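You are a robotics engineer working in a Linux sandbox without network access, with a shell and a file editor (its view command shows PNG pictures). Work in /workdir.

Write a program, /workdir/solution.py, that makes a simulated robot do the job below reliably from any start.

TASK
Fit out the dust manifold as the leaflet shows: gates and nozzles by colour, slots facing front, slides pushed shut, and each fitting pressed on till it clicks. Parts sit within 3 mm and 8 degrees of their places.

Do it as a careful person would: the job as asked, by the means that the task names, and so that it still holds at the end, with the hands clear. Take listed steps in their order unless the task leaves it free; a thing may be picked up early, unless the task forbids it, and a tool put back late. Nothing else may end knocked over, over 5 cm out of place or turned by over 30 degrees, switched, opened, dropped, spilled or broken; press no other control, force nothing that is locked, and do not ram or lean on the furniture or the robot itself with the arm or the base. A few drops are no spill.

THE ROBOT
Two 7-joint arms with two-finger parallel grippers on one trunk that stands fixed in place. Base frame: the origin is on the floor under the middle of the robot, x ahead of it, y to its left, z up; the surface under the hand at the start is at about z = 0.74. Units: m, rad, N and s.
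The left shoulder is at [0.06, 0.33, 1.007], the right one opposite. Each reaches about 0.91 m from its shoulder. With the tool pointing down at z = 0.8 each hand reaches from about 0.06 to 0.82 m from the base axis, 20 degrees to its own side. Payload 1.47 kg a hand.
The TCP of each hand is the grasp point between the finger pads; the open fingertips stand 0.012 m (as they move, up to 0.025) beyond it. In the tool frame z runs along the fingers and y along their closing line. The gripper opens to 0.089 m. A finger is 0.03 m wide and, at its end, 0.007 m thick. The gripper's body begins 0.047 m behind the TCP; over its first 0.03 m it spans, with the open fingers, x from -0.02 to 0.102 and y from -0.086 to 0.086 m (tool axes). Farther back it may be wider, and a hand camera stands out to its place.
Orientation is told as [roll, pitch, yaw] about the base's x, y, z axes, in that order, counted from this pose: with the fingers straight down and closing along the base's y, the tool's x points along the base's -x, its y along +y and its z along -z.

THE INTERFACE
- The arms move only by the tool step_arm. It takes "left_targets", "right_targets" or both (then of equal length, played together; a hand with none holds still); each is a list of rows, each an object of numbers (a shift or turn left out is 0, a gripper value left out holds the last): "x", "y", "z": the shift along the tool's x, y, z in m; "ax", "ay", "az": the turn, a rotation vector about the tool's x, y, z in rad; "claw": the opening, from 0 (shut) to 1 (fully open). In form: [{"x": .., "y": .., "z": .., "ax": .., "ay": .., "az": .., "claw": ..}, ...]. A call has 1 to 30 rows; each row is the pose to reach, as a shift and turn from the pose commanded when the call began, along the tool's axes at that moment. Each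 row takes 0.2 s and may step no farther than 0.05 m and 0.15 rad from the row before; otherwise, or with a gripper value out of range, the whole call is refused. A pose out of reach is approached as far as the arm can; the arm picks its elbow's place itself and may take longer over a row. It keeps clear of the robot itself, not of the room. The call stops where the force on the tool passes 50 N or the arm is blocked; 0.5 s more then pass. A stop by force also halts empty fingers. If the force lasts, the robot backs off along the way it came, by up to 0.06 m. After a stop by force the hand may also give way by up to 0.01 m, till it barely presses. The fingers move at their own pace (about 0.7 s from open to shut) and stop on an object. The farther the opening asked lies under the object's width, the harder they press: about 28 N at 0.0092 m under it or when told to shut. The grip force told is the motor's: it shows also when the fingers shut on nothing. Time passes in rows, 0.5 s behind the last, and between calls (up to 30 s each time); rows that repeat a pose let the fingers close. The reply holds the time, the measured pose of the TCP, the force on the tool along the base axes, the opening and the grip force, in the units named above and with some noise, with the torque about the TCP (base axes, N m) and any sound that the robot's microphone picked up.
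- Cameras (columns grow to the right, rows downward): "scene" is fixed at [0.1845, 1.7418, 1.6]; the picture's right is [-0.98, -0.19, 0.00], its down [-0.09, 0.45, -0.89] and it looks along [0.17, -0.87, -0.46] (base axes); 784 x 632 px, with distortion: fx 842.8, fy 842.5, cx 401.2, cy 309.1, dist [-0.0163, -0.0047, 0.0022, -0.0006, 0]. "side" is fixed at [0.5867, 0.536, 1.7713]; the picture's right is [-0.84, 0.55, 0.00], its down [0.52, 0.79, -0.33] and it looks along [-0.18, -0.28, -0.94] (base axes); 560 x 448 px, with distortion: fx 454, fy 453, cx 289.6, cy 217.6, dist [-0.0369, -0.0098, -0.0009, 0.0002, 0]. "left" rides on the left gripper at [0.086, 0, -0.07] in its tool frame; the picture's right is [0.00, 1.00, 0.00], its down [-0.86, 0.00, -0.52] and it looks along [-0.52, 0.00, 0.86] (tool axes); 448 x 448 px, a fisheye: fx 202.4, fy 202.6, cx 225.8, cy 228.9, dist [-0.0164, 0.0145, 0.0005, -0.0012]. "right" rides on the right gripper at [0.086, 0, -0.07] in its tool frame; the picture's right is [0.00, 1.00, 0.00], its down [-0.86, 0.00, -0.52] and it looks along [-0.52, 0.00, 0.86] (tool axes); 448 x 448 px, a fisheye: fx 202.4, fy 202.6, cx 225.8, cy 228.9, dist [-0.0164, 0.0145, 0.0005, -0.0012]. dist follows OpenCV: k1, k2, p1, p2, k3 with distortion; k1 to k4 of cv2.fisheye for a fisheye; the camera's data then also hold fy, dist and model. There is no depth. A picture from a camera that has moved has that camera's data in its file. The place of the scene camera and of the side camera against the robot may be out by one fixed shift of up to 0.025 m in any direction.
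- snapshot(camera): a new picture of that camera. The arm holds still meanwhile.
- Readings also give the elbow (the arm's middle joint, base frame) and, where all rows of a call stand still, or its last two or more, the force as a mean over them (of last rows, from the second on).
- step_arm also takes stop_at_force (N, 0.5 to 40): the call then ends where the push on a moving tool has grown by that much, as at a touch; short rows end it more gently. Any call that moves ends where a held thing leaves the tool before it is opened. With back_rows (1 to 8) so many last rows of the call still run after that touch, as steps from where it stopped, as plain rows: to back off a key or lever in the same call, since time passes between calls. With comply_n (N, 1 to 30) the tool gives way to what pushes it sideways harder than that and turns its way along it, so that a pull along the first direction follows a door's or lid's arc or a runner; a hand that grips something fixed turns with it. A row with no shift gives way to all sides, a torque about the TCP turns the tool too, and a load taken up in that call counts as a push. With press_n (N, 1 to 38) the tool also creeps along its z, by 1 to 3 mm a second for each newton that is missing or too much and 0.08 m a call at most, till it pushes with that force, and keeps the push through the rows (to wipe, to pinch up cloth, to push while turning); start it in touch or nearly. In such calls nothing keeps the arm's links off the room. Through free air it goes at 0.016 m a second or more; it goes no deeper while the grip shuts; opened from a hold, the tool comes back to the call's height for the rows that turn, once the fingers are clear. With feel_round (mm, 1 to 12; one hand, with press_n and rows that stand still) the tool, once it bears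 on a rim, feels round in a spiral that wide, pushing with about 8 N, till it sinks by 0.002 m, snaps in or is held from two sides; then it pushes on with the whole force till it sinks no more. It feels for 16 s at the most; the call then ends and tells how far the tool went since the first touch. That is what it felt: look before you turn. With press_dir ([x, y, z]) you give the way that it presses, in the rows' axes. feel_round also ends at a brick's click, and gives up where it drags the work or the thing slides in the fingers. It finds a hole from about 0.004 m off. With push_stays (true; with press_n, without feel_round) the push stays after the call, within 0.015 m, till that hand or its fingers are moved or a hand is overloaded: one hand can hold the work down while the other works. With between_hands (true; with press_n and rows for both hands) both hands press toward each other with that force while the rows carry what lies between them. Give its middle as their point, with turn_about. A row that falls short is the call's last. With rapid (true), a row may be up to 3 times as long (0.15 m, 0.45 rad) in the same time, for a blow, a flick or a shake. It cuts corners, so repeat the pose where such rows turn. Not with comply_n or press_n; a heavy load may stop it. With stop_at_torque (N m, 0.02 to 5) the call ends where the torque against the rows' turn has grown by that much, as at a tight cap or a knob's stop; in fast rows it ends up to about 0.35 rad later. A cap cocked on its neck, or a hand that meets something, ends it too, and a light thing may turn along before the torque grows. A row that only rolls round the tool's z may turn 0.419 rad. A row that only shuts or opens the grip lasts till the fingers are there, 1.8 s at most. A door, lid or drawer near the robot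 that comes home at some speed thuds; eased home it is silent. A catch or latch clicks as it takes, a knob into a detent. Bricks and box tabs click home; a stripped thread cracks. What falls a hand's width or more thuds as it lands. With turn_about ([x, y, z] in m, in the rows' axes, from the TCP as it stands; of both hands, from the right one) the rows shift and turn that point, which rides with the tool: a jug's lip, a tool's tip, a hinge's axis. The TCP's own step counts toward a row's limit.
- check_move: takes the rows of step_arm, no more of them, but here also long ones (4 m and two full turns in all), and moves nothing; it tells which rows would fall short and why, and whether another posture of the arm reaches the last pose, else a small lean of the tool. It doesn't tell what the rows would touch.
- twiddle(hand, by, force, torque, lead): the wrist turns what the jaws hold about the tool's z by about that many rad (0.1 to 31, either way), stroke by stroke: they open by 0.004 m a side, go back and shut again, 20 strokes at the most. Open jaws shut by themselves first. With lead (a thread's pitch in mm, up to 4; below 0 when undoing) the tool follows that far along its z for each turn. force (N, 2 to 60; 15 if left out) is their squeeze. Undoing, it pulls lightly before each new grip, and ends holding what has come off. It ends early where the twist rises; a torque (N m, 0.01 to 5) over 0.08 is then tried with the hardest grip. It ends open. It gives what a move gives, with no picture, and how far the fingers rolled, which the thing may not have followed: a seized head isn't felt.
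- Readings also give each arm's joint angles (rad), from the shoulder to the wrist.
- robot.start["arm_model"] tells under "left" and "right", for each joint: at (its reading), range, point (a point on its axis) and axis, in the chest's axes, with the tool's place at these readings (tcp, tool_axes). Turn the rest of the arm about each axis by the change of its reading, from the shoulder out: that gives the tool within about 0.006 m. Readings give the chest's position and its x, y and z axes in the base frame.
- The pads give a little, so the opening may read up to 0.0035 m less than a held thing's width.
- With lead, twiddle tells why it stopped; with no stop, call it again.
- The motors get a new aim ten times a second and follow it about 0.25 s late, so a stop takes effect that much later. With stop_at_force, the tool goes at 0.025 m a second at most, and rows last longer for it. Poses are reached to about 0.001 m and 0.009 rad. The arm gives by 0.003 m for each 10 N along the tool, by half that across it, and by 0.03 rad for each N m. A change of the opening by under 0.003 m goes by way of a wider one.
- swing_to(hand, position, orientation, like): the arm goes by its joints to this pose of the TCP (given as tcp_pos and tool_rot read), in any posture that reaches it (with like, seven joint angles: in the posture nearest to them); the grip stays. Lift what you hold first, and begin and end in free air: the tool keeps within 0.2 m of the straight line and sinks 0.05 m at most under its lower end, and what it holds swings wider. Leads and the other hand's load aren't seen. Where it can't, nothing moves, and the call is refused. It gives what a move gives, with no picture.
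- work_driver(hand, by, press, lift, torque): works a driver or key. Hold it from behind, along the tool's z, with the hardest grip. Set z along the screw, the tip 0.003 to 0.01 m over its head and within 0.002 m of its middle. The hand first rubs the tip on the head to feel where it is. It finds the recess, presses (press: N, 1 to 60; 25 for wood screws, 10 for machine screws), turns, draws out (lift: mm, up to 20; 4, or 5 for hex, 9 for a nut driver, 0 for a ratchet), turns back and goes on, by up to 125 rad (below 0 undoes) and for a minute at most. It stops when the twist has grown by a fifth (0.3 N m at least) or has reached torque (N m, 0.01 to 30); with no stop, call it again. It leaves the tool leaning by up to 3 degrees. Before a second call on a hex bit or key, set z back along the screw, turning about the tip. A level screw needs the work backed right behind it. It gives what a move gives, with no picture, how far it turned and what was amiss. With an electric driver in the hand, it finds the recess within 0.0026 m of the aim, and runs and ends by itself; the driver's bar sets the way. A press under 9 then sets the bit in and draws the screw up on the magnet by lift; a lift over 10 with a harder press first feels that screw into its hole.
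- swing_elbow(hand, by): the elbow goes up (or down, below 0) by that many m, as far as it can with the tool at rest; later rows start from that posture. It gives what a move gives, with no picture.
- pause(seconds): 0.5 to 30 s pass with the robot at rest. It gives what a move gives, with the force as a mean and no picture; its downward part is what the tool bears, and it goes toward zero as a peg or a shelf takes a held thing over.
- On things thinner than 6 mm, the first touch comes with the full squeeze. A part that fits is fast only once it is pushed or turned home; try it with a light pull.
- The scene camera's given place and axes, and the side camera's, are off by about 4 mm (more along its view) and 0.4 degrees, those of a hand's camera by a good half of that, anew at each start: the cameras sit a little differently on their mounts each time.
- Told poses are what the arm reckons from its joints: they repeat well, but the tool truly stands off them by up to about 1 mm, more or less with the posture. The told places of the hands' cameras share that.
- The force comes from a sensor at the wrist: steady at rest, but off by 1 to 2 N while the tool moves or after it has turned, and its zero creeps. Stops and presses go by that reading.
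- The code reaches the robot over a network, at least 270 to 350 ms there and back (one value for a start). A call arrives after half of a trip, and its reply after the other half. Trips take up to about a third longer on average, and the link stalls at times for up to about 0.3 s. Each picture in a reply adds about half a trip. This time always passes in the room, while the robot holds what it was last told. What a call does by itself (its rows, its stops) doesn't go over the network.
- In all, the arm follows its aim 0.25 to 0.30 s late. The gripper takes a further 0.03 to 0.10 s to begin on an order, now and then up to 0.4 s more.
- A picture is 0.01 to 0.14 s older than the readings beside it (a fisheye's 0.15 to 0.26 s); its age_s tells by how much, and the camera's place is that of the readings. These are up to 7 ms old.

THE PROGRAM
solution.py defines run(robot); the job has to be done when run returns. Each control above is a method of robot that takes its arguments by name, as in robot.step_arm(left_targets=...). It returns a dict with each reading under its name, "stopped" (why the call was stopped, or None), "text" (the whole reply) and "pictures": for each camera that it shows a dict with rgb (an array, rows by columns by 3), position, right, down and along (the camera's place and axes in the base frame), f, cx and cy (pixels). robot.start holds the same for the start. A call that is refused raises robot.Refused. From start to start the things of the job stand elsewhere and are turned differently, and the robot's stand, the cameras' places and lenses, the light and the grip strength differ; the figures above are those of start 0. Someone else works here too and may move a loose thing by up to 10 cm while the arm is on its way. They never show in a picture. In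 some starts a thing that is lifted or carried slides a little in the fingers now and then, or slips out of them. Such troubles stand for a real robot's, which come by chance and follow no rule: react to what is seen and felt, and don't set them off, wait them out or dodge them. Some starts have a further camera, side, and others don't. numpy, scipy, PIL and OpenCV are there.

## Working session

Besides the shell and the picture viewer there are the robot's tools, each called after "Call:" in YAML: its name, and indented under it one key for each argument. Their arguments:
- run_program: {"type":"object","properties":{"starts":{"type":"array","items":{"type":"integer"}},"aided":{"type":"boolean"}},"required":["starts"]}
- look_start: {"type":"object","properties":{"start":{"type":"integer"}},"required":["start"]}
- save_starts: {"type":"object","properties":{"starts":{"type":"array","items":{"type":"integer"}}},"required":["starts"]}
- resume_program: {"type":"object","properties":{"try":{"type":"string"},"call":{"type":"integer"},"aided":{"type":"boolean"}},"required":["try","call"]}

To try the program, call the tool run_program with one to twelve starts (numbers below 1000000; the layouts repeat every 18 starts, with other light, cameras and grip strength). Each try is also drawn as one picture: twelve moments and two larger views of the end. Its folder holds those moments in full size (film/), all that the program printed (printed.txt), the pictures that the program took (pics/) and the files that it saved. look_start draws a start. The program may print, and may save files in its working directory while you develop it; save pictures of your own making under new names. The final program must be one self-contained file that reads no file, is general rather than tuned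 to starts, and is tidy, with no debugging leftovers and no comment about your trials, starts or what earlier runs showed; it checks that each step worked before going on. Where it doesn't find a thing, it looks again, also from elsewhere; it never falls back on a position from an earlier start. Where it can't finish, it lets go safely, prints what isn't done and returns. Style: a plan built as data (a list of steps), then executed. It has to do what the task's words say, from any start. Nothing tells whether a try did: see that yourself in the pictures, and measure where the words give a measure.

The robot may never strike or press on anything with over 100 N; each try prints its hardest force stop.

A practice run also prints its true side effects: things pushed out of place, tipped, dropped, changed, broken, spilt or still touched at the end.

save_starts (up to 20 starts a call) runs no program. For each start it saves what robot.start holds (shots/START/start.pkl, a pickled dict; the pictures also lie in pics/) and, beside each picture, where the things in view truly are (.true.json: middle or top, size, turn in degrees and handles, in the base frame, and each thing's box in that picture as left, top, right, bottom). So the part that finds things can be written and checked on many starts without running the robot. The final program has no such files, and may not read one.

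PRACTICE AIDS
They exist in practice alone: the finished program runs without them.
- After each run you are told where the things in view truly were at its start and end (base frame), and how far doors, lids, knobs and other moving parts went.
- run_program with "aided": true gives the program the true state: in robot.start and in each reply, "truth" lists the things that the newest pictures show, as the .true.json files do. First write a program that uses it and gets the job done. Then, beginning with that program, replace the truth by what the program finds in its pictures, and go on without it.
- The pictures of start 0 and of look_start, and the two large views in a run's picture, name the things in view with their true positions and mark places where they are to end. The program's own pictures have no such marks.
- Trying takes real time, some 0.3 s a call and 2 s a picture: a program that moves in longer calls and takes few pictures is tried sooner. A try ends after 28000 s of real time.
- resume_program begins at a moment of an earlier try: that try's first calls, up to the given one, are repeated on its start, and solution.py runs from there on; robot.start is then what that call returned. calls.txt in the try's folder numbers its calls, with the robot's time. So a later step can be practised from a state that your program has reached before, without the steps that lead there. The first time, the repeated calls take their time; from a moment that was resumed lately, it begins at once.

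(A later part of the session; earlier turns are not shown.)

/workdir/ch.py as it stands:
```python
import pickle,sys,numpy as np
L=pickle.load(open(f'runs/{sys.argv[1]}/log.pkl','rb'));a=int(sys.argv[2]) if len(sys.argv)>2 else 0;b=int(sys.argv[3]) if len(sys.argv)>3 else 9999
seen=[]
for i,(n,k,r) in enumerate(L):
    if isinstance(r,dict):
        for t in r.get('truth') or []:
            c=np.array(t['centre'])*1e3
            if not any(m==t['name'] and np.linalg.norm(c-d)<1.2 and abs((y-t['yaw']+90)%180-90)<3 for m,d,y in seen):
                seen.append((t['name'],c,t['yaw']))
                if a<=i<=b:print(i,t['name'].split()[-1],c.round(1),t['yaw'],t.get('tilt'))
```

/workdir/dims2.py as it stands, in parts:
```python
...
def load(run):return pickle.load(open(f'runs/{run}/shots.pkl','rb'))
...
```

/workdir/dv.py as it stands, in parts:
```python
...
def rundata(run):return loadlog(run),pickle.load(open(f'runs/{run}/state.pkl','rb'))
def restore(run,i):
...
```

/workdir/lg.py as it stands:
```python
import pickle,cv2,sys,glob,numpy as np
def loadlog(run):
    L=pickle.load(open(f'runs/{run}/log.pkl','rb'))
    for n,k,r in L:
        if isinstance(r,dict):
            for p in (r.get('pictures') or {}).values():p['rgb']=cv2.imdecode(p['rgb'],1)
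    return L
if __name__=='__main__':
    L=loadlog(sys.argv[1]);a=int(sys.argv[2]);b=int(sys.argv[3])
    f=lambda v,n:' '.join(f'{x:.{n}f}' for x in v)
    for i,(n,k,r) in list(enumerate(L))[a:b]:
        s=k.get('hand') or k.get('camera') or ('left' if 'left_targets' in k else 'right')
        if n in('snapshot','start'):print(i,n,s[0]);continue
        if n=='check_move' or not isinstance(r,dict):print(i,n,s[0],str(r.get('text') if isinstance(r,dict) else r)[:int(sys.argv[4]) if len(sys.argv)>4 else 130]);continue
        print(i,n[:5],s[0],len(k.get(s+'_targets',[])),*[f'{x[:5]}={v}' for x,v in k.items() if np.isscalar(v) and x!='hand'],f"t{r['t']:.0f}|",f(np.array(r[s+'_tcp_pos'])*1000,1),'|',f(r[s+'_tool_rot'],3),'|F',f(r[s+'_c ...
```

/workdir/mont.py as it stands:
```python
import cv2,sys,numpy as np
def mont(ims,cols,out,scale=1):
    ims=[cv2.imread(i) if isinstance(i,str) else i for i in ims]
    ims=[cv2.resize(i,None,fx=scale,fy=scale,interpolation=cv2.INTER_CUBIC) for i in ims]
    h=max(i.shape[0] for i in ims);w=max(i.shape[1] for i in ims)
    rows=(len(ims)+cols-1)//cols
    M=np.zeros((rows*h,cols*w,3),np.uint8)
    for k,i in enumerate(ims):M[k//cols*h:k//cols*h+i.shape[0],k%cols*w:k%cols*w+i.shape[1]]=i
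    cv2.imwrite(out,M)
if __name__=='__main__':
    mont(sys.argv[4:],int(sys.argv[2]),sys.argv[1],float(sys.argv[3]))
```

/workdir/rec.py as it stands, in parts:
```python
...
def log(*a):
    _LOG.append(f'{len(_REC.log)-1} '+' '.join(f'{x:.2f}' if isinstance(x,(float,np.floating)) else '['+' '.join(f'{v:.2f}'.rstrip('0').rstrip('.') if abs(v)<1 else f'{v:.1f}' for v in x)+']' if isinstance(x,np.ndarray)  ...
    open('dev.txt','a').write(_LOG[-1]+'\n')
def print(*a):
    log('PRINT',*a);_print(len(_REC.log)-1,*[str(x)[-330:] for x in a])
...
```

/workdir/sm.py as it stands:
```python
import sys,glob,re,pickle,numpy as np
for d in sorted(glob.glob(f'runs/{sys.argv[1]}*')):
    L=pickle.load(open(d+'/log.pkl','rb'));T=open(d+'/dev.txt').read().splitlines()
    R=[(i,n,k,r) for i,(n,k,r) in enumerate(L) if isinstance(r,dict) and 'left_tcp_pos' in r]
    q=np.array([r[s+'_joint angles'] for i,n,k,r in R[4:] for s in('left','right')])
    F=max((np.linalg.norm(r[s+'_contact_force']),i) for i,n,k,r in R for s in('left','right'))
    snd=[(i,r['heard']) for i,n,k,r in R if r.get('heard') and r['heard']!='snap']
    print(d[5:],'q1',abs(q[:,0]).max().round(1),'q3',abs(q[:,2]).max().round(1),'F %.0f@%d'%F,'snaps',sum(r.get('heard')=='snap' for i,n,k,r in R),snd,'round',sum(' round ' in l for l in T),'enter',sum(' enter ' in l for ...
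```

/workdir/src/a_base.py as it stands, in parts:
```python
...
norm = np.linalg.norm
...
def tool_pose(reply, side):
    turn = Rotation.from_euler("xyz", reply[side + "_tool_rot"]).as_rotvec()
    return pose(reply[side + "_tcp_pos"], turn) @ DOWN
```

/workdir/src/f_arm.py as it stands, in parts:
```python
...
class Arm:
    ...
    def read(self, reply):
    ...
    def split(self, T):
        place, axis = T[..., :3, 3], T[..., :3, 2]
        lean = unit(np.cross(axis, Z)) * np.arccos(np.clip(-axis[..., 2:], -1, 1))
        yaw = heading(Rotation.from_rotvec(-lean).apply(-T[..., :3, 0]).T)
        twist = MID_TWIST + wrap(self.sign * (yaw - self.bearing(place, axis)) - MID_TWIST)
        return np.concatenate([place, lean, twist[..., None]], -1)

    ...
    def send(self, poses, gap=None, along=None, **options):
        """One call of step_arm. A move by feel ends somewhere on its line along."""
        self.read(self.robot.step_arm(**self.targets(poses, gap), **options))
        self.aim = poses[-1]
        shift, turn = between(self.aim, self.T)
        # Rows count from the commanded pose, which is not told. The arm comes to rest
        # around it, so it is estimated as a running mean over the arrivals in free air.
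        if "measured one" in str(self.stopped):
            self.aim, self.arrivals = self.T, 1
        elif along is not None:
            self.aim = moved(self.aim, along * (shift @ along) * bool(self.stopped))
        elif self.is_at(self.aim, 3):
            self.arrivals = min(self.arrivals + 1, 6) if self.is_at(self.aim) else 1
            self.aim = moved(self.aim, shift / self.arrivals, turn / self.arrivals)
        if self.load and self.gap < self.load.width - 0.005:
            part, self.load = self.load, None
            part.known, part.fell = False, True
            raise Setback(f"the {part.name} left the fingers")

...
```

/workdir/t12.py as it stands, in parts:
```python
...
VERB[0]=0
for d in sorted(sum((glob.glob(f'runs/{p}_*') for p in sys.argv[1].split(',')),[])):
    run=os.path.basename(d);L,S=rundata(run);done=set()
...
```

```bash
cd /workdir; python sm.py 010; cat sl.py; python sl.py 010 2.2
```

```text
010_start10 q1 1.0 q3 1.2 F 18@251 snaps 8 [] round 1 enter 4 nofollow 0 lost 1 elbow 7 refused []
010_start11 q1 1.3 q3 1.1 F 11@285 snaps 8 [] round 1 enter 11 nofollow 0 lost 0 elbow 5 refused []
010_start13 q1 1.3 q3 1.1 F 13@245 snaps 8 [] round 1 enter 5 nofollow 0 lost 2 elbow 3 refused []
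010_start15 q1 1.4 q3 1.6 F 14@203 snaps 8 [] round 0 enter 3 nofollow 0 lost 1 elbow 8 refused []
010_start16 q1 1.1 q3 1.0 F 10@207 snaps 5 [(224, 'thud, thud')] round 3 enter 3 nofollow 0 lost 1 elbow 6 refused []
010_start17 q1 1.2 q3 0.7 F 19@245 snaps 8 [] round 1 enter 3 nofollow 0 lost 1 elbow 7 refused []
010_start18 q1 1.8 q3 2.1 F 15@244 snaps 8 [] round 2 enter 3 nofollow 0 lost 1 elbow 21 refused []
010_start19 q1 1.3 q3 0.9 F 12@303 snaps 7 [] round 0 enter 3 nofollow 0 lost 12 elbow 10 refused []
010_start20 q1 0.9 q3 0.7 F 26@316 snaps 8 [(318, 'pop')] round 0 enter 4 nofollow 0 lost 2 elbow 10 refused []
010_start21 q1 1.1 q3 1.2 F 22@256 snaps 8 [] round 2 enter 3 nofollow 0 lost 1 elbow 4 refused []
010_start3 q1 1.1 q3 1.2 F 23@279 snaps 8 [(171, 'thud')] round 3 enter 3 nofollow 0 lost 0 elbow 5 refused []
010_start7 q1 1.2 q3 0.7 F 14@212 snaps 8 [] round 1 enter 3 nofollow 0 lost 1 elbow 3 refused []
from dv import *
import os
for d in sorted(glob.glob(f'runs/{sys.argv[1]}_*')):
    run=os.path.basename(d);L=pickle.load(open(d+'/log.pkl','rb'));S=pickle.load(open(d+'/state.pkl','rb'));prev=None
    for i,s in S.items():
        if s['load'] and not prev:
            p=types.SimpleNamespace(name=s['load'],T=s['T']@s['grip']);key=p.name.split()[-1];key={'gate':'blast gate'}.get(key,key)
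            ts=[t for t in L[i][2]['truth'] if key in t['name']]
            if ts:
                t=min(ts,key=lambda t:norm(p.T[:3,3]-t['centre']));e=(t['centre']-p.T[:3,3])*1e3@s['T'][:3,:3];dt=t['tilt']-np.arccos(min(1,p.T[2,2]))/DEG
                if norm(e)>float(sys.argv[2]) or abs(dt)>3:print(run,i,p.name,e.round(1),t['tilt'],round(dt),'gap %.0f'%(s['gap']*1e3))
        prev=s['load']
    for i,(n,k,r) in enumerate(L):
        if isinstance(r,dict) and 'left the tool' in str(r.get('stopped')):print(run,i,'DROP',r['stopped'][:20],len(list(k.values())[0]),np.array(r[list(k)[0][:-8]+'_tcp_pos'])*1e3)
010_start11 63 yellow gate [-0.5  0.2  2.8] 0 0 gap 58
010_start11 129 yellow gate's slide [-0.7 -0.2  1.7] 4 4 gap 44
010_start15 134 DROP stopped in row 10 (l 10 [520.9 239.7 898.9]
010_start16 75 yellow gate [-1.7 -1.   6.6] 3 3 gap 56
010_start16 224 DROP stopped in row 14 (r 23 [ 595.1 -179.5  941.9]
010_start19 130 red gate's slide [-0.6  0.7  8.6] 18 18 gap 44
010_start19 200 DROP stopped in row 11 (r 11 [413.9  53.6 893.5]
010_start19 323 DROP stopped in row 11 (l 11 [539.3 -71.2 864. ]
010_start20 77 yellow gate [-0.5  0.5  3.1] 0 0 gap 58
010_start20 224 red nozzle [1.5 0.4 2.8] 2 2 gap 47
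010_start20 312 hose cuff [ 3.6 -0.3 -4.3] 92 2 gap 53
010_start20 111 DROP stopped in row 5 (le 5 [552.3  61.5 799.2]
010_start20 184 DROP stopped in row 5 (le 5 [540.9 176.7 796.3]
010_start21 165 blue gate's slide [-2.2  0.1  0.2] 0 0 gap 44
010_start3 94 blue gate [-7.3 -0.6 16.3] 15 15 gap 56
010_start3 171 DROP stopped in row 19 (r 30 [568.3  43.9 867.6]
010_start7 112 red gate's slide [ 1.1  0.4 10.6] 24 24 gap 44
```

```bash
cd /workdir && awk '($1>=78 && $1<=104)||($1>=255&&$1<=285)' runs/010_start20/dev.txt | cut -c1-150; python ch.py 010_start20 80 345 | grep -E "gate|nozzle" | paste - - 
```

```text
79  left [-0.1 0.02 -1.1] 
80  press 13 0.13 snap
84  manifold off [-0.41 0.08 -0.71]
84 SEATED yellow gate 0.88 [-0.03 0.05 -0.15] [-0.05 0.04 -0.17]
86  plan left 1.39 108 [0.09 -0.15 3.8] [-0 -0.17 3.6] [-2.1 0 12.1] 56.00
88  see blue gate 0.84 [-0.04 0.54 0] 0.39
91  at grasp blue gate 0.88 [0.38 -0.03 0] -0.10 None
95  manifold off [-0.05 0.62 -0.44]
95  held 0.91 [0.09 -0.12 0.1] [-0.23 -0.05 0.02] 0.91 [-0.1 -0.18 0.44] [0 0.02 0]
97  left [0.31 0.29 -1.2] 
98  press 13 0.01 snap
102  manifold off [-0.1 0.56 -0.72]
102 SEATED blue gate 0.92 [-0.27 -0.04 -0.83] [-0.01 -0.07 0.22]
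104  plan left 1.86 30 [0.01 -0.17 3.8] [0 0.17 0.15] [-24.5 0 18.4] 44.00
256  plan right 2.12 192 [-0.25 -0.24 1.1] [0 -0.35 0.6] [-3.7 0 27.1] 38.00
258  see blue nozzle 0.93 [-0.64 1.1 0] -1.07
261  at grasp blue nozzle 0.91 [-0.32 0.31 0] 0.65 None
265  manifold off [0.08 0.11 -0.48]
265  held 0.90 [-0.56 0.2 0.1] [-0.33 -0.2 0.12] 0.89 [-0.48 0.25 -0.25] [-0 -1.1 0]
267  left [-0.47 0.19 -5.1] 
268  press 13 0.40 snap
272  manifold off [0.13 -0.36 -0.73]
272 SEATED blue nozzle 0.86 [0.05 -0.11 0.82] [0.03 0.01 0.12]
277  plan left 1.47 616 [0 -0 4.6] [0 -0 4.7] [8.7 0 15.0] 54.00
279  see end cap 0.89 [-0.19 -0.91 0] -0.07
282  at grasp end cap 0.68 [-0.05 0.1 0] 0.47 None
93 gate [591. 301. 795.] -59.0 1	94 gate [640.  45. 872.] -90.0 1
96 gate [691.  45. 865.] -90.0 0	97 gate [690.  45. 840.] -90.0 0
222 nozzle [ 587. -139.  799.] -120.0 1	223 nozzle [639. 235. 906.] -91.0 2
225 nozzle [690. 236. 900.] -91.0 0	226 nozzle [690. 235. 880.] -91.0 1
227 nozzle [691. 235. 879.] -91.0 2	228 nozzle [691. 235. 876.] -91.0 2
241 nozzle [454. -23. 797.] -62.0 0	242 nozzle [641. 140. 905.] -31.0 0
244 nozzle [690. 140. 898.] -31.0 0	245 nozzle [690. 140. 878.] -31.0 0
246 nozzle [690. 140. 875.] -31.0 0	247 nozzle [690. 140. 873.] -31.0 0
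263 nozzle [ 629. -231.  794.] 130.0 1	264 nozzle [639.  46. 904.] 176.0 1
266 nozzle [690.  45. 897.] 176.0 1	267 nozzle [690.  45. 876.] 176.0 0
268 nozzle [690.  45. 871.] 176.0 1	292 nozzle [690. 234. 877.] -92.0 4
318 gate [690.  45. 840.] -93.0 0	318 nozzle [691.  47. 874.] 171.0 6
```

```bash
cd /workdir && awk '($1>=222&&$1<=232)||($1>=283)' runs/010_start20/dev.txt | grep -v "manifold off"| cut -c1-150; python lg.py 010_start20 286 294 40;python lg.py 010_start20 310 330 40;  python ch.py 010_start20 300 345 | paste - - -
```

```text
224  held 0.71 [1.2 -0.12 0.5] [0.04 0.05 -0.01] 0.90 [1.0 -0.08 2.1] [0 -2.2 0]
226  left [0.13 -0.24 -5.7] 
227  press 13 4.10 
228  press 19 1.10 snap
232 SEATED red nozzle 0.89 [0.32 -0.02 1.3] [0.03 0.06 0.2]
286  held 0.81 [0.51 -0.06 0.22] [-0 -0.07 -0] 0.82 [0.51 -0.06 0.35] [-0 -0.99 -0]
288  left [-0.27 -1.7 0.06] 
289  press 13 1.26 
290  press 19 0.26 snap
294 SEATED end cap 0.96 [-0.06 0.14 0.16] [-0.02 0.04 0]
299  plan right 1.30 334 [0.17 0.03 4.8] [0.17 0 5.1] [-8.5 0 4.5] 54.00
301  see hose cuff 0.71 [1.2 -0.35 0] 1.09
301 lost hose cuff 0.71
301 found hose cuff 0.71 [688.4 -128.2 767.6] [-1.0 0 0] False
303  plan right 0.80 256 [0 0 4.8] [0 -0.26 5.2] [12.7 0 3.0] 54.00
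305  see hose cuff 0.78 [0.18 0.05 0] 0.27
308  at grasp hose cuff 0.45 [-0.29 -0.36 -0] 2.36 None
312  held 0.48 [1.6 -0.04 -0.56] [0 -0.27 0.01] 0.62 [2.2 -0.12 -1.7] [-0 -5.8 -0]
314  left [-0.54 3.5 0.7] 
315  press 13 0.01 
316  press 19 -1.09 snap
320 SEATED hose cuff 0.85 [0.16 0.88 -0.53] [-0.03 -0.57 0]
326 SEATED red gate 0.75 [0.02 0.15 0.1] [-0 0.01 0.3]
326 SEATED yellow gate 0.72 [-0.01 -0.03 -0.03] [-0.01 -0.02 -0.3]
326 SEATED blue gate 0.74 [0.02 -0.01 0.74] [-0.01 -0.01 -3.1]
326 SEATED red gate's slide 0.66 [-1.6 0.03 -0.14] [-0.03 -0.01 0.94]
326 SEATED yellow gate's slide 0.70 [-1.9 0.08 -0.42] [-0.01 -0.03 0.07]
326 SEATED blue gate's slide 0.83 [0.21 0.12 -0.3] [-0.02 -0.02 -0.34]
326 SEATED red nozzle 0.82 [0.01 -1.0 1.6] [0.09 0 0.26]
326 SEATED yellow nozzle 0.96 [-0.02 -0.07 0.58] [-0 0 0.06]
326 SEATED blue nozzle 0.84 [0.44 0.72 3.0] [-0.04 0.02 -0.07]
329 SEATED blue nozzle 0.82 [0.16 0.72 3.2] [-0.05 0.01 -0.29]
332 SEATED blue nozzle 0.77 [0.11 1.1 3.8] [-0.07 0.02 0.13]
334 SEATED blue nozzle 0.77 [0.11 1.1 3.9] [-0.07 0.02 0.12]
337 SEATED blue nozzle 0.82 [0.17 0.75 3.2] [-0.05 0.01 -0.26]
340 SEATED blue nozzle 0.74 [-0.14 0.92 1.8] [-0.06 -0.01 0.24]
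343 SEATED end cap 0.94 [0.11 0.04 0.18] [-0 -0.03 -0]
343 SEATED hose cuff 0.91 [-0.03 0.47 -0.13] [0.01 0.01 -0]
345 PRINT The manifold is fitted out.
345 PRINT calls 346 pics 67 cpu 77
286 snapshot l
287 step_ l 7 t586| 689.8 348.5 790.8 | 0.000 0.000 -1.572 |F -0 0 -0 |g53.2 |q -0.1 0.7 0.2 1.5 -0.1 0.9 1.6  
288 step_ l 15 stop_=7 t589| 689.9 319.8 791.1 | 0.000 0.000 -1.571 |F 0 3 0 |g53.2 |q -0.1 0.7 0.2 1.5 -0.1 0.9 1.7  
289 step_ l 8 stop_=13 t592| 689.6 319.4 791.0 | 0.000 0.009 -1.564 |F -1 11 1 |g53.2 |q -0.1 0.7 0.1 1.5 -0.1 0.9 1.7  
290 step_ l 9 stop_=19 t595| 689.7 318.4 791.5 | 0.000 0.016 -1.562 |F -0 20 1 |g53.2 |q -0.1 0.7 0.1 1.5 -0.1 0.9 1.7 snap 
291 step_ l 1 t596| 689.6 318.2 791.5 | 0.000 0.016 -1.562 |F 0 -0 0 |g66.4 |q -0.1 0.7 0.1 1.5 -0.1 0.9 1.7  
292 step_ l 5 t598| 690.1 299.7 866.5 | 0.000 0.007 -1.571 |F 0 -0 0 |g66.4 |q -0.1 0.6 0.1 1.4 -0.1 1.1 1.7  
293 step_ l 1 t599| 689.6 299.7 866.2 | 0.000 -0.002 -1.571 |F 0 -0 0 |g88.8 |q -0.1 0.6 0.2 1.4 -0.1 1.1 1.7  
310 step_ r 5 t632| 689.4 -130.7 810.4 | 0.002 -0.002 1.808 |F 0 0 -0 |g53.2 |q 0.3 0.8 0.0 1.3 -0.0 1.0 1.7  
311 step_ r 8 t635| 686.5 -54.3 866.1 | -0.264 0.000 1.571 |F 0 0 -0 |g53.2 |q 0.5 0.7 -0.1 1.5 -0.1 0.8 2.1  
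312 snapshot r
313 step_ r 7 t639| 686.3 -66.1 792.2 | -0.265 0.098 1.544 |F -0 1 -0 |g53.2 |q 0.6 0.8 -0.1 1.5 -0.2 0.7 2.2  
314 step_ r 15 stop_=7 t643| 687.2 -39.6 791.8 | -0.265 0.101 1.543 |F 0 -5 -2 |g53.2 |q 0.6 0.8 -0.1 1.4 -0.2 0.7 2.2  
315 step_ r 9 stop_=13 t646| 687.5 -36.1 791.3 | -0.263 0.091 1.543 |F -5 -14 1 |g53.2 |q 0.6 0.8 -0.1 1.4 -0.2 0.7 2.2  
316 step_ r 8 stop_=19 t648| 687.6 -35.0 790.7 | -0.262 0.089 1.543 |F -11 -24 3 |g53.5 |q 0.6 0.9 -0.1 1.4 -0.2 0.7 2.2 snap 
317 step_ r 1 t651| 687.6 -35.3 790.7 | -0.265 0.071 1.550 |F -1 -1 -0 |g65.5 |q 0.6 0.8 -0.1 1.4 -0.2 0.7 2.2  
318 step_ r 5 t653| 667.1 -8.9 864.3 | -0.263 0.094 1.548 |F 0 0 0 |g65.5 |q 0.6 0.7 -0.1 1.4 -0.2 0.9 2.2 pop 
319 step_ r 1 t654| 666.9 -9.4 864.7 | -0.262 0.094 1.548 |F 0 0 0 |g88.5 |q 0.6 0.7 -0.1 1.4 -0.2 0.9 2.2  
320 snapshot r
321 step_ r 9 t658| 413.3 -143.4 999.6 | -0.003 0.000 2.269 |F 0 0 -0 |g88.5 |q 0.5 -0.3 -0.1 2.2 -0.0 1.2 1.4  
322 swing r 0 t662| 299.8 -579.7 1051.7 | 0.002 0.005 -2.010 |F -0 0 -0 |g88.5 |q -0.7 -0.5 -0.1 2.2 -0.0 1.4 -1.9  
323 swing l 0 t665| 452.5 254.7 1000.5 | 0.002 0.002 0.302 |F 0 0 -0 |g88.8 |q 0.3 -0.3 -0.1 2.2 -0.0 1.2 -2.6  
324 check_move l every row is in reach
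325 step_ l 6 t667| 492.6 247.5 922.6 | -0.289 -0.531 0.368 |F 0 0 0 |g88.8 |q 0.2 -0.3 -0.0 2.8 -0.1 0.1 -2.5  
326 snapshot l
327 check_move l every row is in reach
328 step_ l 5 t674| 503.5 100.9 922.8 | -0.290 -0.530 0.082 |F 0 0 -0 |g88.8 |q 0.4 -0.1 0.0 2.6 -0.1 0.1 -2.6  
329 snapshot l
309 cuff [ 690. -131.  773.] 4.0 90	310 cuff [ 690. -131.  801.] 79.0 92	311 cuff [689. -54. 858.] 8.0 92
313 cuff [689. -67. 784.] -13.0 86	314 cuff [690. -41. 783.] -14.0 86	315 cuff [690. -37. 783.] -10.0 87
316 cuff [690. -36. 782.] 0.0 90	318 slide [685.  46. 849.] -94.0 0	318 gate [690.  45. 840.] -93.0 0
318 nozzle [691.  47. 874.] 171.0 6		
```

```bash
cd /workdir && python - <<'E'
import pickle,numpy as np
L=pickle.load(open('runs/010_start20/log.pkl','rb'))
for i in (288,289,290,291,292):
    n,k,r=L[i];rows=k['left_targets']
    print(i,{a:round(b*1e3,1) for a,b in rows[0].items()},{a:round(b*1e3,1) for a,b in rows[-1].items()},r['t'],r['stopped'])
print(L[290][2]['text'][:1500]);print([k for k in L[290][2]])
E
```

```text
288 {'x': -2.0, 'y': 0.0, 'z': -0.0, 'ax': 0.0, 'ay': 0.0, 'az': -0.0} {'x': -30.0, 'y': 0.0, 'z': -0.0, 'ax': 0.0, 'ay': 0.0, 'az': -0.0} 589.4 None
289 {'x': -1.1, 'y': 0.0, 'z': -0.0, 'ax': 0.0, 'ay': 0.0, 'az': -0.0} {'x': -8.6, 'y': 0.0, 'z': -0.0, 'ax': 0.0, 'ay': 0.0, 'az': -0.0} 591.9 None
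290 {'x': -1.1, 'y': 0.0, 'z': -0.0, 'ax': 0.0, 'ay': 0.0, 'az': -0.0} {'x': -10.0, 'y': 0.0, 'z': -0.0, 'ax': 0.0, 'ay': 0.0, 'az': -0.0} 594.6 None
291 {'x': 0.0, 'y': 0.0, 'z': 0.0, 'ax': 0.0, 'ay': 0.0, 'az': -0.0, 'claw': 742.4} {'x': 0.0, 'y': 0.0, 'z': 0.0, 'ax': 0.0, 'ay': 0.0, 'az': -0.0, 'claw': 742.4} 596.2 None
292 {'x': 0.0, 'y': 0.0, 'z': -18.8, 'ax': -0.0, 'ay': -0.0, 'az': 0.0} {'x': 0.0, 'y': 0.0, 'z': -75.0, 'ax': 0.0, 'ay': 0.0, 'az': -0.0} 598.1 None
t: 594.6
left_tcp_pos: [0.6897, 0.3184, 0.7915]
left_tool_rot: [0.0, 0.016, -1.562]
left_contact_force: [-0.3, 19.6, 0.6]
left_torque: [0.09, 0.03, -0.24]
left_finger_gap: 0.0532
left_grip_force: 27.6
left_joint angles: [-0.082, 0.745, 0.138, 1.492, -0.138, 0.915, 1.684]
left_elbow: [0.297, 0.3421, 1.187]
right_tcp_pos: [0.2994, -0.5798, 1.0526]
right_tool_rot: [-0.002, 0.0, -2.009]
right_contact_force: [-0.6, -0.4, -0.9]
right_torque: [0.05, -0.11, -0.02]
right_finger_gap: 0.0888
right_grip_force: 0.1
right_joint angles: [-0.747, -0.45, -0.047, 2.227, -0.021, 1.367, -1.92]
right_elbow: [-0.001, -0.277, 1.2941]
left joints allow a turn about the tool's z of: [5.236, -1.745]
chest position: [-0.0001, 0.0004, 1.0069]
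chest axes: [[1.0, 0.0, 0.0], [0.0, 1.0, -0.0004], [0.0, 0.0004, 1.0]]
heard: snap
['stopped', 'text', 't', 'left_tcp_pos', 'left_tool_rot', 'left_contact_force', 'left_torque', 'left_finger_gap', 'left_grip_force', 'left_joint angles', 'left_elbow', 'right_tcp_pos', 'right_tool_rot', 'right_contact_force', 'right_torque', 'right_finger_gap', 'right_grip_force', 'right_joint angles', 'right_elbow', "left joints allow a turn about the tool's z of", 'chest position', 'chest axes', 'heard', 'truth', 'pictures']
```

```bash
cd /workdir && cat > fs.py <<'E'
# presses: per snap, truth after release and at end
import pickle,sys,glob,numpy as np
for d in sorted(glob.glob(f'runs/{sys.argv[1]}*')):
    L=pickle.load(open(d+'/log.pkl','rb'));S=pickle.load(open(d+'/state.pkl','rb'));out=[]
    def near(i,c,key):
        for j in range(i,0,-1):
            ts=[t for t in (L[j][2].get('truth') or [] if isinstance(L[j][2],dict) else []) if key in t['name'] and np.linalg.norm(np.array(t['centre'])-c)<.04]
            if ts:return min(ts,key=lambda t:np.linalg.norm(np.array(t['centre'])-c))
    for i,(n,k,r) in enumerate(L):
        if isinstance(r,dict) and 'snap' in str(r.get('heard')):
            s=S[max(j for j in S if j<i)];nm=s['load'] or '?';side=s['side'];key=nm.split()[-1].replace('gate','blast')
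            a=near(i+1,np.array(r[side+'_tcp_pos']),key)
            if not a:continue
            b=near(len(L)-1,np.array(a['centre']),key)
            m=s['manifold'][:3,3];m=np.array([round((m[0]-.04)/.05)*.05+.04,round((m[1]-.04)/.05)*.05+.04,.74])
            col=nm.split()[0];g=m+{'blast':(0,0,.099),'nozzle':(0,0,{'red':.135,'yellow':.133,'blue':.131}.get(col,0)),'cap':(0,.1643,.042),'cuff':(0,-.176,.042)}[key]+np.array([0,{'red':.095,'blue':-.095}.get(col,0),0])
            f=lambda t:'%.1f/%d'%(np.linalg.norm(t['centre']-g)*1e3,abs((t['tilt']+45)%90-45))
            out.append(f"{key[:2]}{f(a)}{'>'+f(b) if f(a)!=f(b) else ''}:{np.linalg.norm(r[side+'_contact_force']):.0f}{'R' if 'feel_round' in k else 's' if r['stopped'] else ''}")
    print(d[9:],*out)
E
python fs.py 010
```

```text
start10 bl0.0/0:14 bl0.0/0:13 bl0.0/0:1R no0.0/0>1.4/2:12 no0.0/1:0s no1.0/1:4s ca0.3/0:18 cu0.0/0:2s
start11 bl0.0/0:10 bl0.0/0:1s bl0.0/0:1s no0.0/0:1s no0.0/0:1s no1.4/2:1R ca0.3/0:11 cu0.0/0:1s
start13 bl0.0/0:1R bl0.0/0:1s bl0.0/0:1s no0.0/0:1s no0.0/0:12 no0.0/0:13 ca0.3/0:13 cu0.0/0:1s
start15 bl0.0/0:0s bl0.0/0:1s bl0.0/0:1s no0.0/0:14 no0.0/0:12 no0.0/0:12 ca0.3/0:11 cu0.0/0:2s
start16 bl0.0/0:1R bl0.0/0:1R bl0.0/0:0R no0.0/0:9 no0.0/0:10
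start17 bl0.0/0:1R bl0.0/0:1s bl0.0/0:13 no1.0/0>2.2/3:5s no1.0/1:4s no0.0/0:17 ca0.3/0:19 cu0.0/0:1s
start18 bl0.0/0:1s bl0.0/0:1R bl0.0/0:1R no0.0/0:1s no0.0/0:15 no1.0/0:5s ca0.3/0:12 cu0.0/0:2s
start19 bl0.0/0:2 bl0.0/0:1s bl0.0/0:1s no0.0/0:1s no0.0/0:0s no1.0/0:5s ca0.3/0:12
start20 bl0.0/0:1s bl0.0/0:14 bl0.0/0>1.0/0:12 no1.4/2>2.2/4:16 no0.0/0:12 no0.0/1>3.7/6:10 ca0.3/0:20 cu0.0/0:26
start21 bl0.0/0:12 bl0.0/0:1R bl0.0/0:1R no0.0/1>1.4/3:11 no0.0/0:9 no1.4/2:15 ca0.3/0:22 cu0.0/0:10
start3 bl0.0/0:11 bl0.0/0:1R bl0.0/0:3R no1.4/1>2.2/4:3s no1.4/2:4s no1.0/1:15 ca0.3/0:23 cu0.0/0:1R
start7 bl0.0/0:1R bl0.0/0:1s bl0.0/0:4s no0.0/0:14 no0.0/0:0s no0.0/1:12 ca0.3/0:13 cu0.0/0:1s
```

```bash
cd /workdir && cat > dr.py <<'E'
from dv import *
import os
for d in sorted(sum((glob.glob(f'runs/{p}_*') for p in sys.argv[1].split(',')),[])):
    run=os.path.basename(d);L=pickle.load(open(d+'/log.pkl','rb'));T=open(d+'/dev.txt').read().splitlines()
    for l in T:
        if 'left the fingers' in l:
            i=int(l.split()[0]);n,k,r=L[i];key=l.split(' left the')[0].split()[-1].replace('gate','blast');side=k.get('hand') or list(k)[0][:-8]
            j0=max(j for j in range(i) if L[j][0]=='step_arm' and list(L[j][1].values())[0][0].get('claw')==0)
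            before=[t for j in range(i) if isinstance(L[j][2],dict) for t in L[j][2].get('truth') or [] if key in t['name']]
            new=[(j,t) for j in range(i,min(i+14,len(L))) if isinstance(L[j][2],dict) for t in L[j][2].get('truth') or [] if key in t['name'] and not any(norm(np.subtract(t['centre'],b['centre']))<.0015 for b in before)]
            P=tool_pose(r,side)
            print(run,i,key,'gap0 %.0f'%(L[j0][2][side+'_finger_gap']*1e3),'from',(np.array(L[j0][2][side+'_tcp_pos'])*1e3).round(),'at',(P[:3,3]*1e3).round(),'->',*[(j-i,(np.array(t['centre'])*1e3).round().astype(int).tolist(),t['tilt']) for j,t in new[:1]],r.get('heard') or '')
E
python dr.py 008,010; python lg.py 010_start16 221 226 120
```

```text
008_start11 106 slide gap0 44 from [464. 100. 766.] at [482. 247. 859.] -> (0, [482, 148, 751], 0) 
008_start11 121 slide gap0 44 from [460. 131. 766.] at [489. 287. 865.] -> (0, [493, 200, 751], 0) 
008_start11 228 nozzle gap0 47 from [476. -73. 767.] at [504.  35. 892.] -> (0, [410, -178, 762], 101) 
008_start11 303 nozzle gap0 47 from [423. 186. 773.] at [422. 187. 838.] -> (0, [419, 214, 762], 101) 
008_start3 63 blast gap0 56 from [568. 449. 773.] at [609. 200. 915.] -> (0, [742, 332, 765], 0) thud
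008_start3 153 slide gap0 6 from [613.  34. 776.] at [600.  27. 910.] -> (0, [603, 55, 769], 90) thud
010_start15 134 slide gap0 44 from [450. 170. 767.] at [521. 240. 899.] -> (0, [479, 197, 751], 0) 
010_start16 224 nozzle gap0 38 from [ 534. -306.  793.] at [ 595. -180.  942.] -> (0, [110, -314, 54], 36) thud, thud
010_start19 200 slide gap0 44 from [332. 154. 766.] at [414.  54. 894.] -> (0, [371, 112, 751], 0) 
010_start19 323 cuff gap0 53 from [ 528. -224.  784.] at [539. -71. 864.] -> (0, [546, -49, 774], 107) 
010_start20 111 slide gap0 44 from [553.  61. 770.] at [552.  62. 799.] -> (0, [531, 60, 751], 0) 
010_start20 184 slide gap0 44 from [540. 178. 767.] at [541. 177. 796.] -> (0, [564, 188, 751], 0) 
010_start3 171 slide gap0 44 from [564. 119. 767.] at [568.  44. 868.] -> (0, [551, 57, 751], 0) thud
221 snapshot r
222 step_ r 1 t464| 534.5 -306.5 792.8 | 0.002 0.349 -1.297 |F -1 0 3 |g37.6 |q 0.0 0.4 -0.1 2.1 0.5 0.9 -2.3  
223 step_ r 5 t466| 534.1 -305.6 821.6 | 0.000 0.349 -1.299 |F 0 0 -0 |g37.6 |q 0.0 0.3 -0.1 2.1 0.5 0.9 -2.2  
224 step_ r 23 t469| 595.1 -179.5 941.9 | -0.004 0.283 -1.801 |F -1 2 -1 |g0.0 |q 0.2 0.2 -0.0 1.9 0.3 1.0 -1.3 thud, thud stopped in row 14 (right hand): the held thing left the tool; the commanded pose is now the measured one
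225 step_ r 6 t472| 446.0 -225.5 999.7 | 0.005 0.000 -1.697 |F 0 0 0 |g0.0 |q 0.3 -0.3 -0.0 2.2 -0.0 1.2 -1.2  
```

```bash
cd /workdir && awk '($1>=84&&$1<=108)' runs/010_start3/dev.txt | grep -v "manifold off"| cut -c1-150; python lg.py 010_start3 95 102 70; awk '($1>=120&&$1<=175)' runs/010_start11/dev.txt | cut -c1-150; python ch.py 010_start11 128 150 | paste - - -
```

```text
85  plan left 1.80 94 [-0.29 -0.19 2.0] [-0 -0.35 3.8] [-2.8 0 7.8] 56.00
87  see blue gate 0.90 [0.7 -0.22 0] -0.08
90  at grasp blue gate 0.83 [-0.74 0.13 0] 0.14 None
94  held 0.48 [-0.21 -0.05 -0.03] [-0.05 0.11 0.03] 0.65 [-6.6 -0.04 14.4] [-0 11.4 -0]
96  left [-0.13 0.55 -18.1] 
97  round [-1.0 0.05 -2.1] snap it sank and bears again, or is
99 PRINT press on the blue gate, slot to the front: the left arm did not get there: it fell short
105 SEATED blue gate 0.78 [-0.01 -0.11 -0.08] [0.01 -0.03 -0.42]
95 step_ l 6 t210| 693.1 -54.5 887.0 | -0.002 0.148 -3.136 |F 0 -0 -1 |g56.0 |q 0.5 1.1 0.1 0.6 -0.2 1.3 0.6  
96 step_ l 13 stop_=7 t212| 693.4 -55.3 879.9 | -0.004 0.148 -3.138 |F 0 0 0 |g56.0 |q 0.5 1.1 0.1 0.6 -0.2 1.3 0.6  stopped in row 8 (left hand): the force on the tool changed by as much
97 step_ l 6 press=12 feel_=4 t218| 694.3 -54.8 863.9 | 0.000 0.118 -3.138 |F -2 2 1 |g56.0 |q 0.5 1.2 0.1 0.5 -0.2 1.4 0.6 snap stopped in row 6 (left hand): it sank and bears again, or is held from
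98 step_ l 1 t220| 694.2 -54.7 863.8 | 0.000 0.122 -3.138 |F -0 0 0 |g67.8 |q 0.5 1.2 0.1 0.5 -0.1 1.3 0.6  
99 step_ l 5 t221| 687.5 -54.4 909.3 | 0.003 0.128 -3.138 |F 0 0 0 |g67.8 |q 0.6 1.2 0.1 0.4 -0.1 1.5 0.6  
100 step_ l 10 t224| 401.6 121.5 968.9 | 0.000 0.011 -3.115 |F 0 0 0 |g67.8 |q 0.5 -0.2 0.0 2.3 0.0 1.1 0.6  
101 swing l 0 t228| 299.7 579.7 1051.9 | 0.003 0.004 2.004 |F 0 0 -0 |g67.8 |q -0.7 -0.5 -0.1 2.2 -0.0 1.4 -1.9  
121  see yellow gate's slide 0.88 [-0.2 0.98 0] -0.38
124  at grasp yellow gate's slide 0.78 [0.04 -0.53 0] -0.16 None
129  manifold off [0.01 -0.35 0.45]
129  held 0.84 [-0.31 -0.01 0.2] [0.03 0.57 -0.03] 0.86 [-0.49 -0.01 1.2] [-0 2.3 0]
131  enter [52.9 0.33 0.88] [0.04 -0.11 -0.02] True
134  enter [52.8 0.83 0.58] [0.04 -0.11 -0.02] True
137  enter [52.7 0.33 0.68] [0.04 -0.34 0.1] True
140  enter [52.7 0.23 0.78] [0.04 -0.34 0.1] True
143  enter [52.7 0.53 1.2] [-0.36 -0.23 0.09] True
146  enter [50.9 0.03 0.48] [0.04 0.17 0.1] True
149  enter [52.8 0.13 0.48] [0.04 -0.23 0.1] True
152  enter [45.8 0.13 0.38] [0.04 -0.23 0.1] False
155 PRINT shut the yellow gate with a slide: the yellow gate's slide did not go into its slot
156  plan left 0.31 2 [-0 -0 1.2] [0 -0.01 0.6] [-27.3 0.02 15.5] 44.00
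166 found yellow gate's slide 0.94 [466.2 71.3 751.0] [0 0 1.0] False
171  plan left 0.71 2 [0 -0 0.59] [0 0 0.29] [-27.5 0 15.6] 44.00
173  see yellow gate's slide 0.93 [0.24 0.41 0] 0.24
128 slide [500. 190. 881.] -90.0 4	130 slide [526. 190. 847.] -90.0 3	131 slide [532. 189. 846.] -90.0 4
134 slide [532. 189. 848.] -90.0 4	140 slide [532. 191. 846.] -90.0 4	142 slide [526. 188. 847.] -90.0 4
145 slide [526. 189. 849.] -90.0 3	146 slide [534. 190. 849.] -90.0 3	148 slide [526. 190. 845.] -90.0 3
149 slide [532. 190. 844.] -90.0 4		
```

```bash
cd /workdir && cat > se.py <<'E'
import pickle,sys,glob,numpy as np
rows=[]
for d in sorted(sum((glob.glob(f'runs/{p}_*') for p in sys.argv[1].split(',')),[])):
    L=pickle.load(open(d+'/log.pkl','rb'));T=open(d+'/dev.txt').read().splitlines();k=0
    for l in T:
        if ' held ' in l:k=0;h=l
        if ' enter ' in l:
            i=int(l.split()[0]);side=list(L[i][1])[0][:-8];p=np.array(L[i][2][side+'_tcp_pos'])
            ts=[t for t in L[i-1][2].get('truth') or [] if 'slide' in t['name']];t=min(ts,key=lambda t:np.linalg.norm(p-t['centre'])) if ts else None
            ok=l.endswith('False');F=L[i+1][2][side+'_contact_force'] if ok else [0,0,0]
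            rows.append((k,ok,round(t['centre'][2]*1e3) if t else 0,t['tilt'] if t else 0,round(F[2]),d[7:].replace('_start','/'),i,l.split('[')[1].split()[0]));k+=1
import collections
print(collections.Counter(r[:4] for r in rows))
print(collections.Counter(r[4] for r in rows if r[:2]==(0,True)))
print([r for r in rows if r[0]<3 and not(r[0]==0 and r[1])])
E
python se.py 009,010
```

```text
Counter({(0, True, 849, 1): 24, (0, True, 848, 1): 8, (0, True, 848, 0): 5, (0, True, 849, 0): 2, (0, False, 848, 0): 2, (1, True, 849, 1): 2, (0, False, 849, 1): 2, (1, True, 850, 1): 2, (0, False, 847, 0): 1, (1, True, 849, 0): 1, (0, False, 848, 1): 1, (0, False, 847, 3): 1, (1, False, 848, 4): 1, (2, False, 846, 4): 1, (3, False, 847, 4): 1, (4, False, 847, 4): 1, (5, False, 849, 3): 1, (6, False, 845, 3): 1, (7, True, 850, 4): 1, (1, True, 850, 0): 1})
Counter({0: 35, -2: 2, -1: 1, 1: 1})
[(0, False, 847, 0, 0, '9/14', 105, '51.1'), (1, True, 849, 0, 0, '9/14', 108, '45.7'), (0, False, 848, 0, 0, '9/6', 119, '49.7'), (1, True, 849, 1, -3, '9/6', 122, '46.6'), (0, False, 848, 1, 0, '0/10', 163, '49.1'), (1, True, 849, 1, -3, '0/10', 166, '45.9'), (0, False, 847, 3, 0, '0/11', 131, '52.9'), (1, False, 848, 4, 0, '0/11', 134, '52.8'), (2, False, 846, 4, 0, '0/11', 137, '52.7'), (0, False, 849, 1, 0, '0/13', 110, '49.9'), (1, True, 850, 1, -2, '0/13', 113, '46.3'), (0, False, 849, 1, 0, '0/13', 162, '49.2'), (1, True, 850, 1, -3, '0/13', 165, '46.8'), (0, False, 848, 0, 0, '0/20', 161, '49.4'), (1, True, 850, 0, -1, '0/20', 164, '46.5')]
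```

```bash
cd /workdir && awk '($1>=312&&$1<=350)' runs/010_start19/dev.txt | cut -c1-120; python - <<'E'
from dv import *
L,S=rundata('010_start19');ims=[]
for i in [i for i in S if i>323][:6]:
    F,v,tr=restore('010_start19',i);im=(255*(v.rgb/255)**.7).astype(np.uint8)[...,::-1].copy();cv2.putText(im,str(i),(5,20),0,.6,(255,255,255));ims.append(im)
mont(ims,3,'v/a.png')
E
```

```text
313  see hose cuff 0.88 [-0.91 2.1 0] -0.19
313  votes [1 -1.0]
315  plan left 1.05 413 [-0.17 -0.04 2.7] [-0.17 -0 2.2] [10.1 0 19.4] 54.00
317  see hose cuff 0.76 [0.29 0.4 0] -0.06
320  at grasp hose cuff 0.55 [-0.13 -0.26 -0] -0.13 None
323 PRINT press on the hose cuff: the hose cuff left the fingers
329 found hose cuff 0.79 [547.0 -53.3 767.6] [-1.0 0 0] False
332  see hose cuff 0.63 [5.6 -2.6 0] -8.84
332 lost hose cuff 0.63
332  votes [0 0]
332 PRINT press on the hose cuff: the hose cuff is not in sight
338 found hose cuff 0.82 [547.1 -53.3 767.6] [-1.0 0 0] False
341  see hose cuff 0.62 [3.7 -1.2 0] -4.07
341 lost hose cuff 0.62
341 found hose cuff 0.76 [554.5 -52.0 767.6] [-1.0 0 0] False
341  votes [0.13 -0.07]
345  see hose cuff 0.37 [-2.7 1.8 0] -2.45
345 lost hose cuff 0.37
345  votes [0.13 -0.07]
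345 PRINT press on the hose cuff: the hose cuff is not in sight
```

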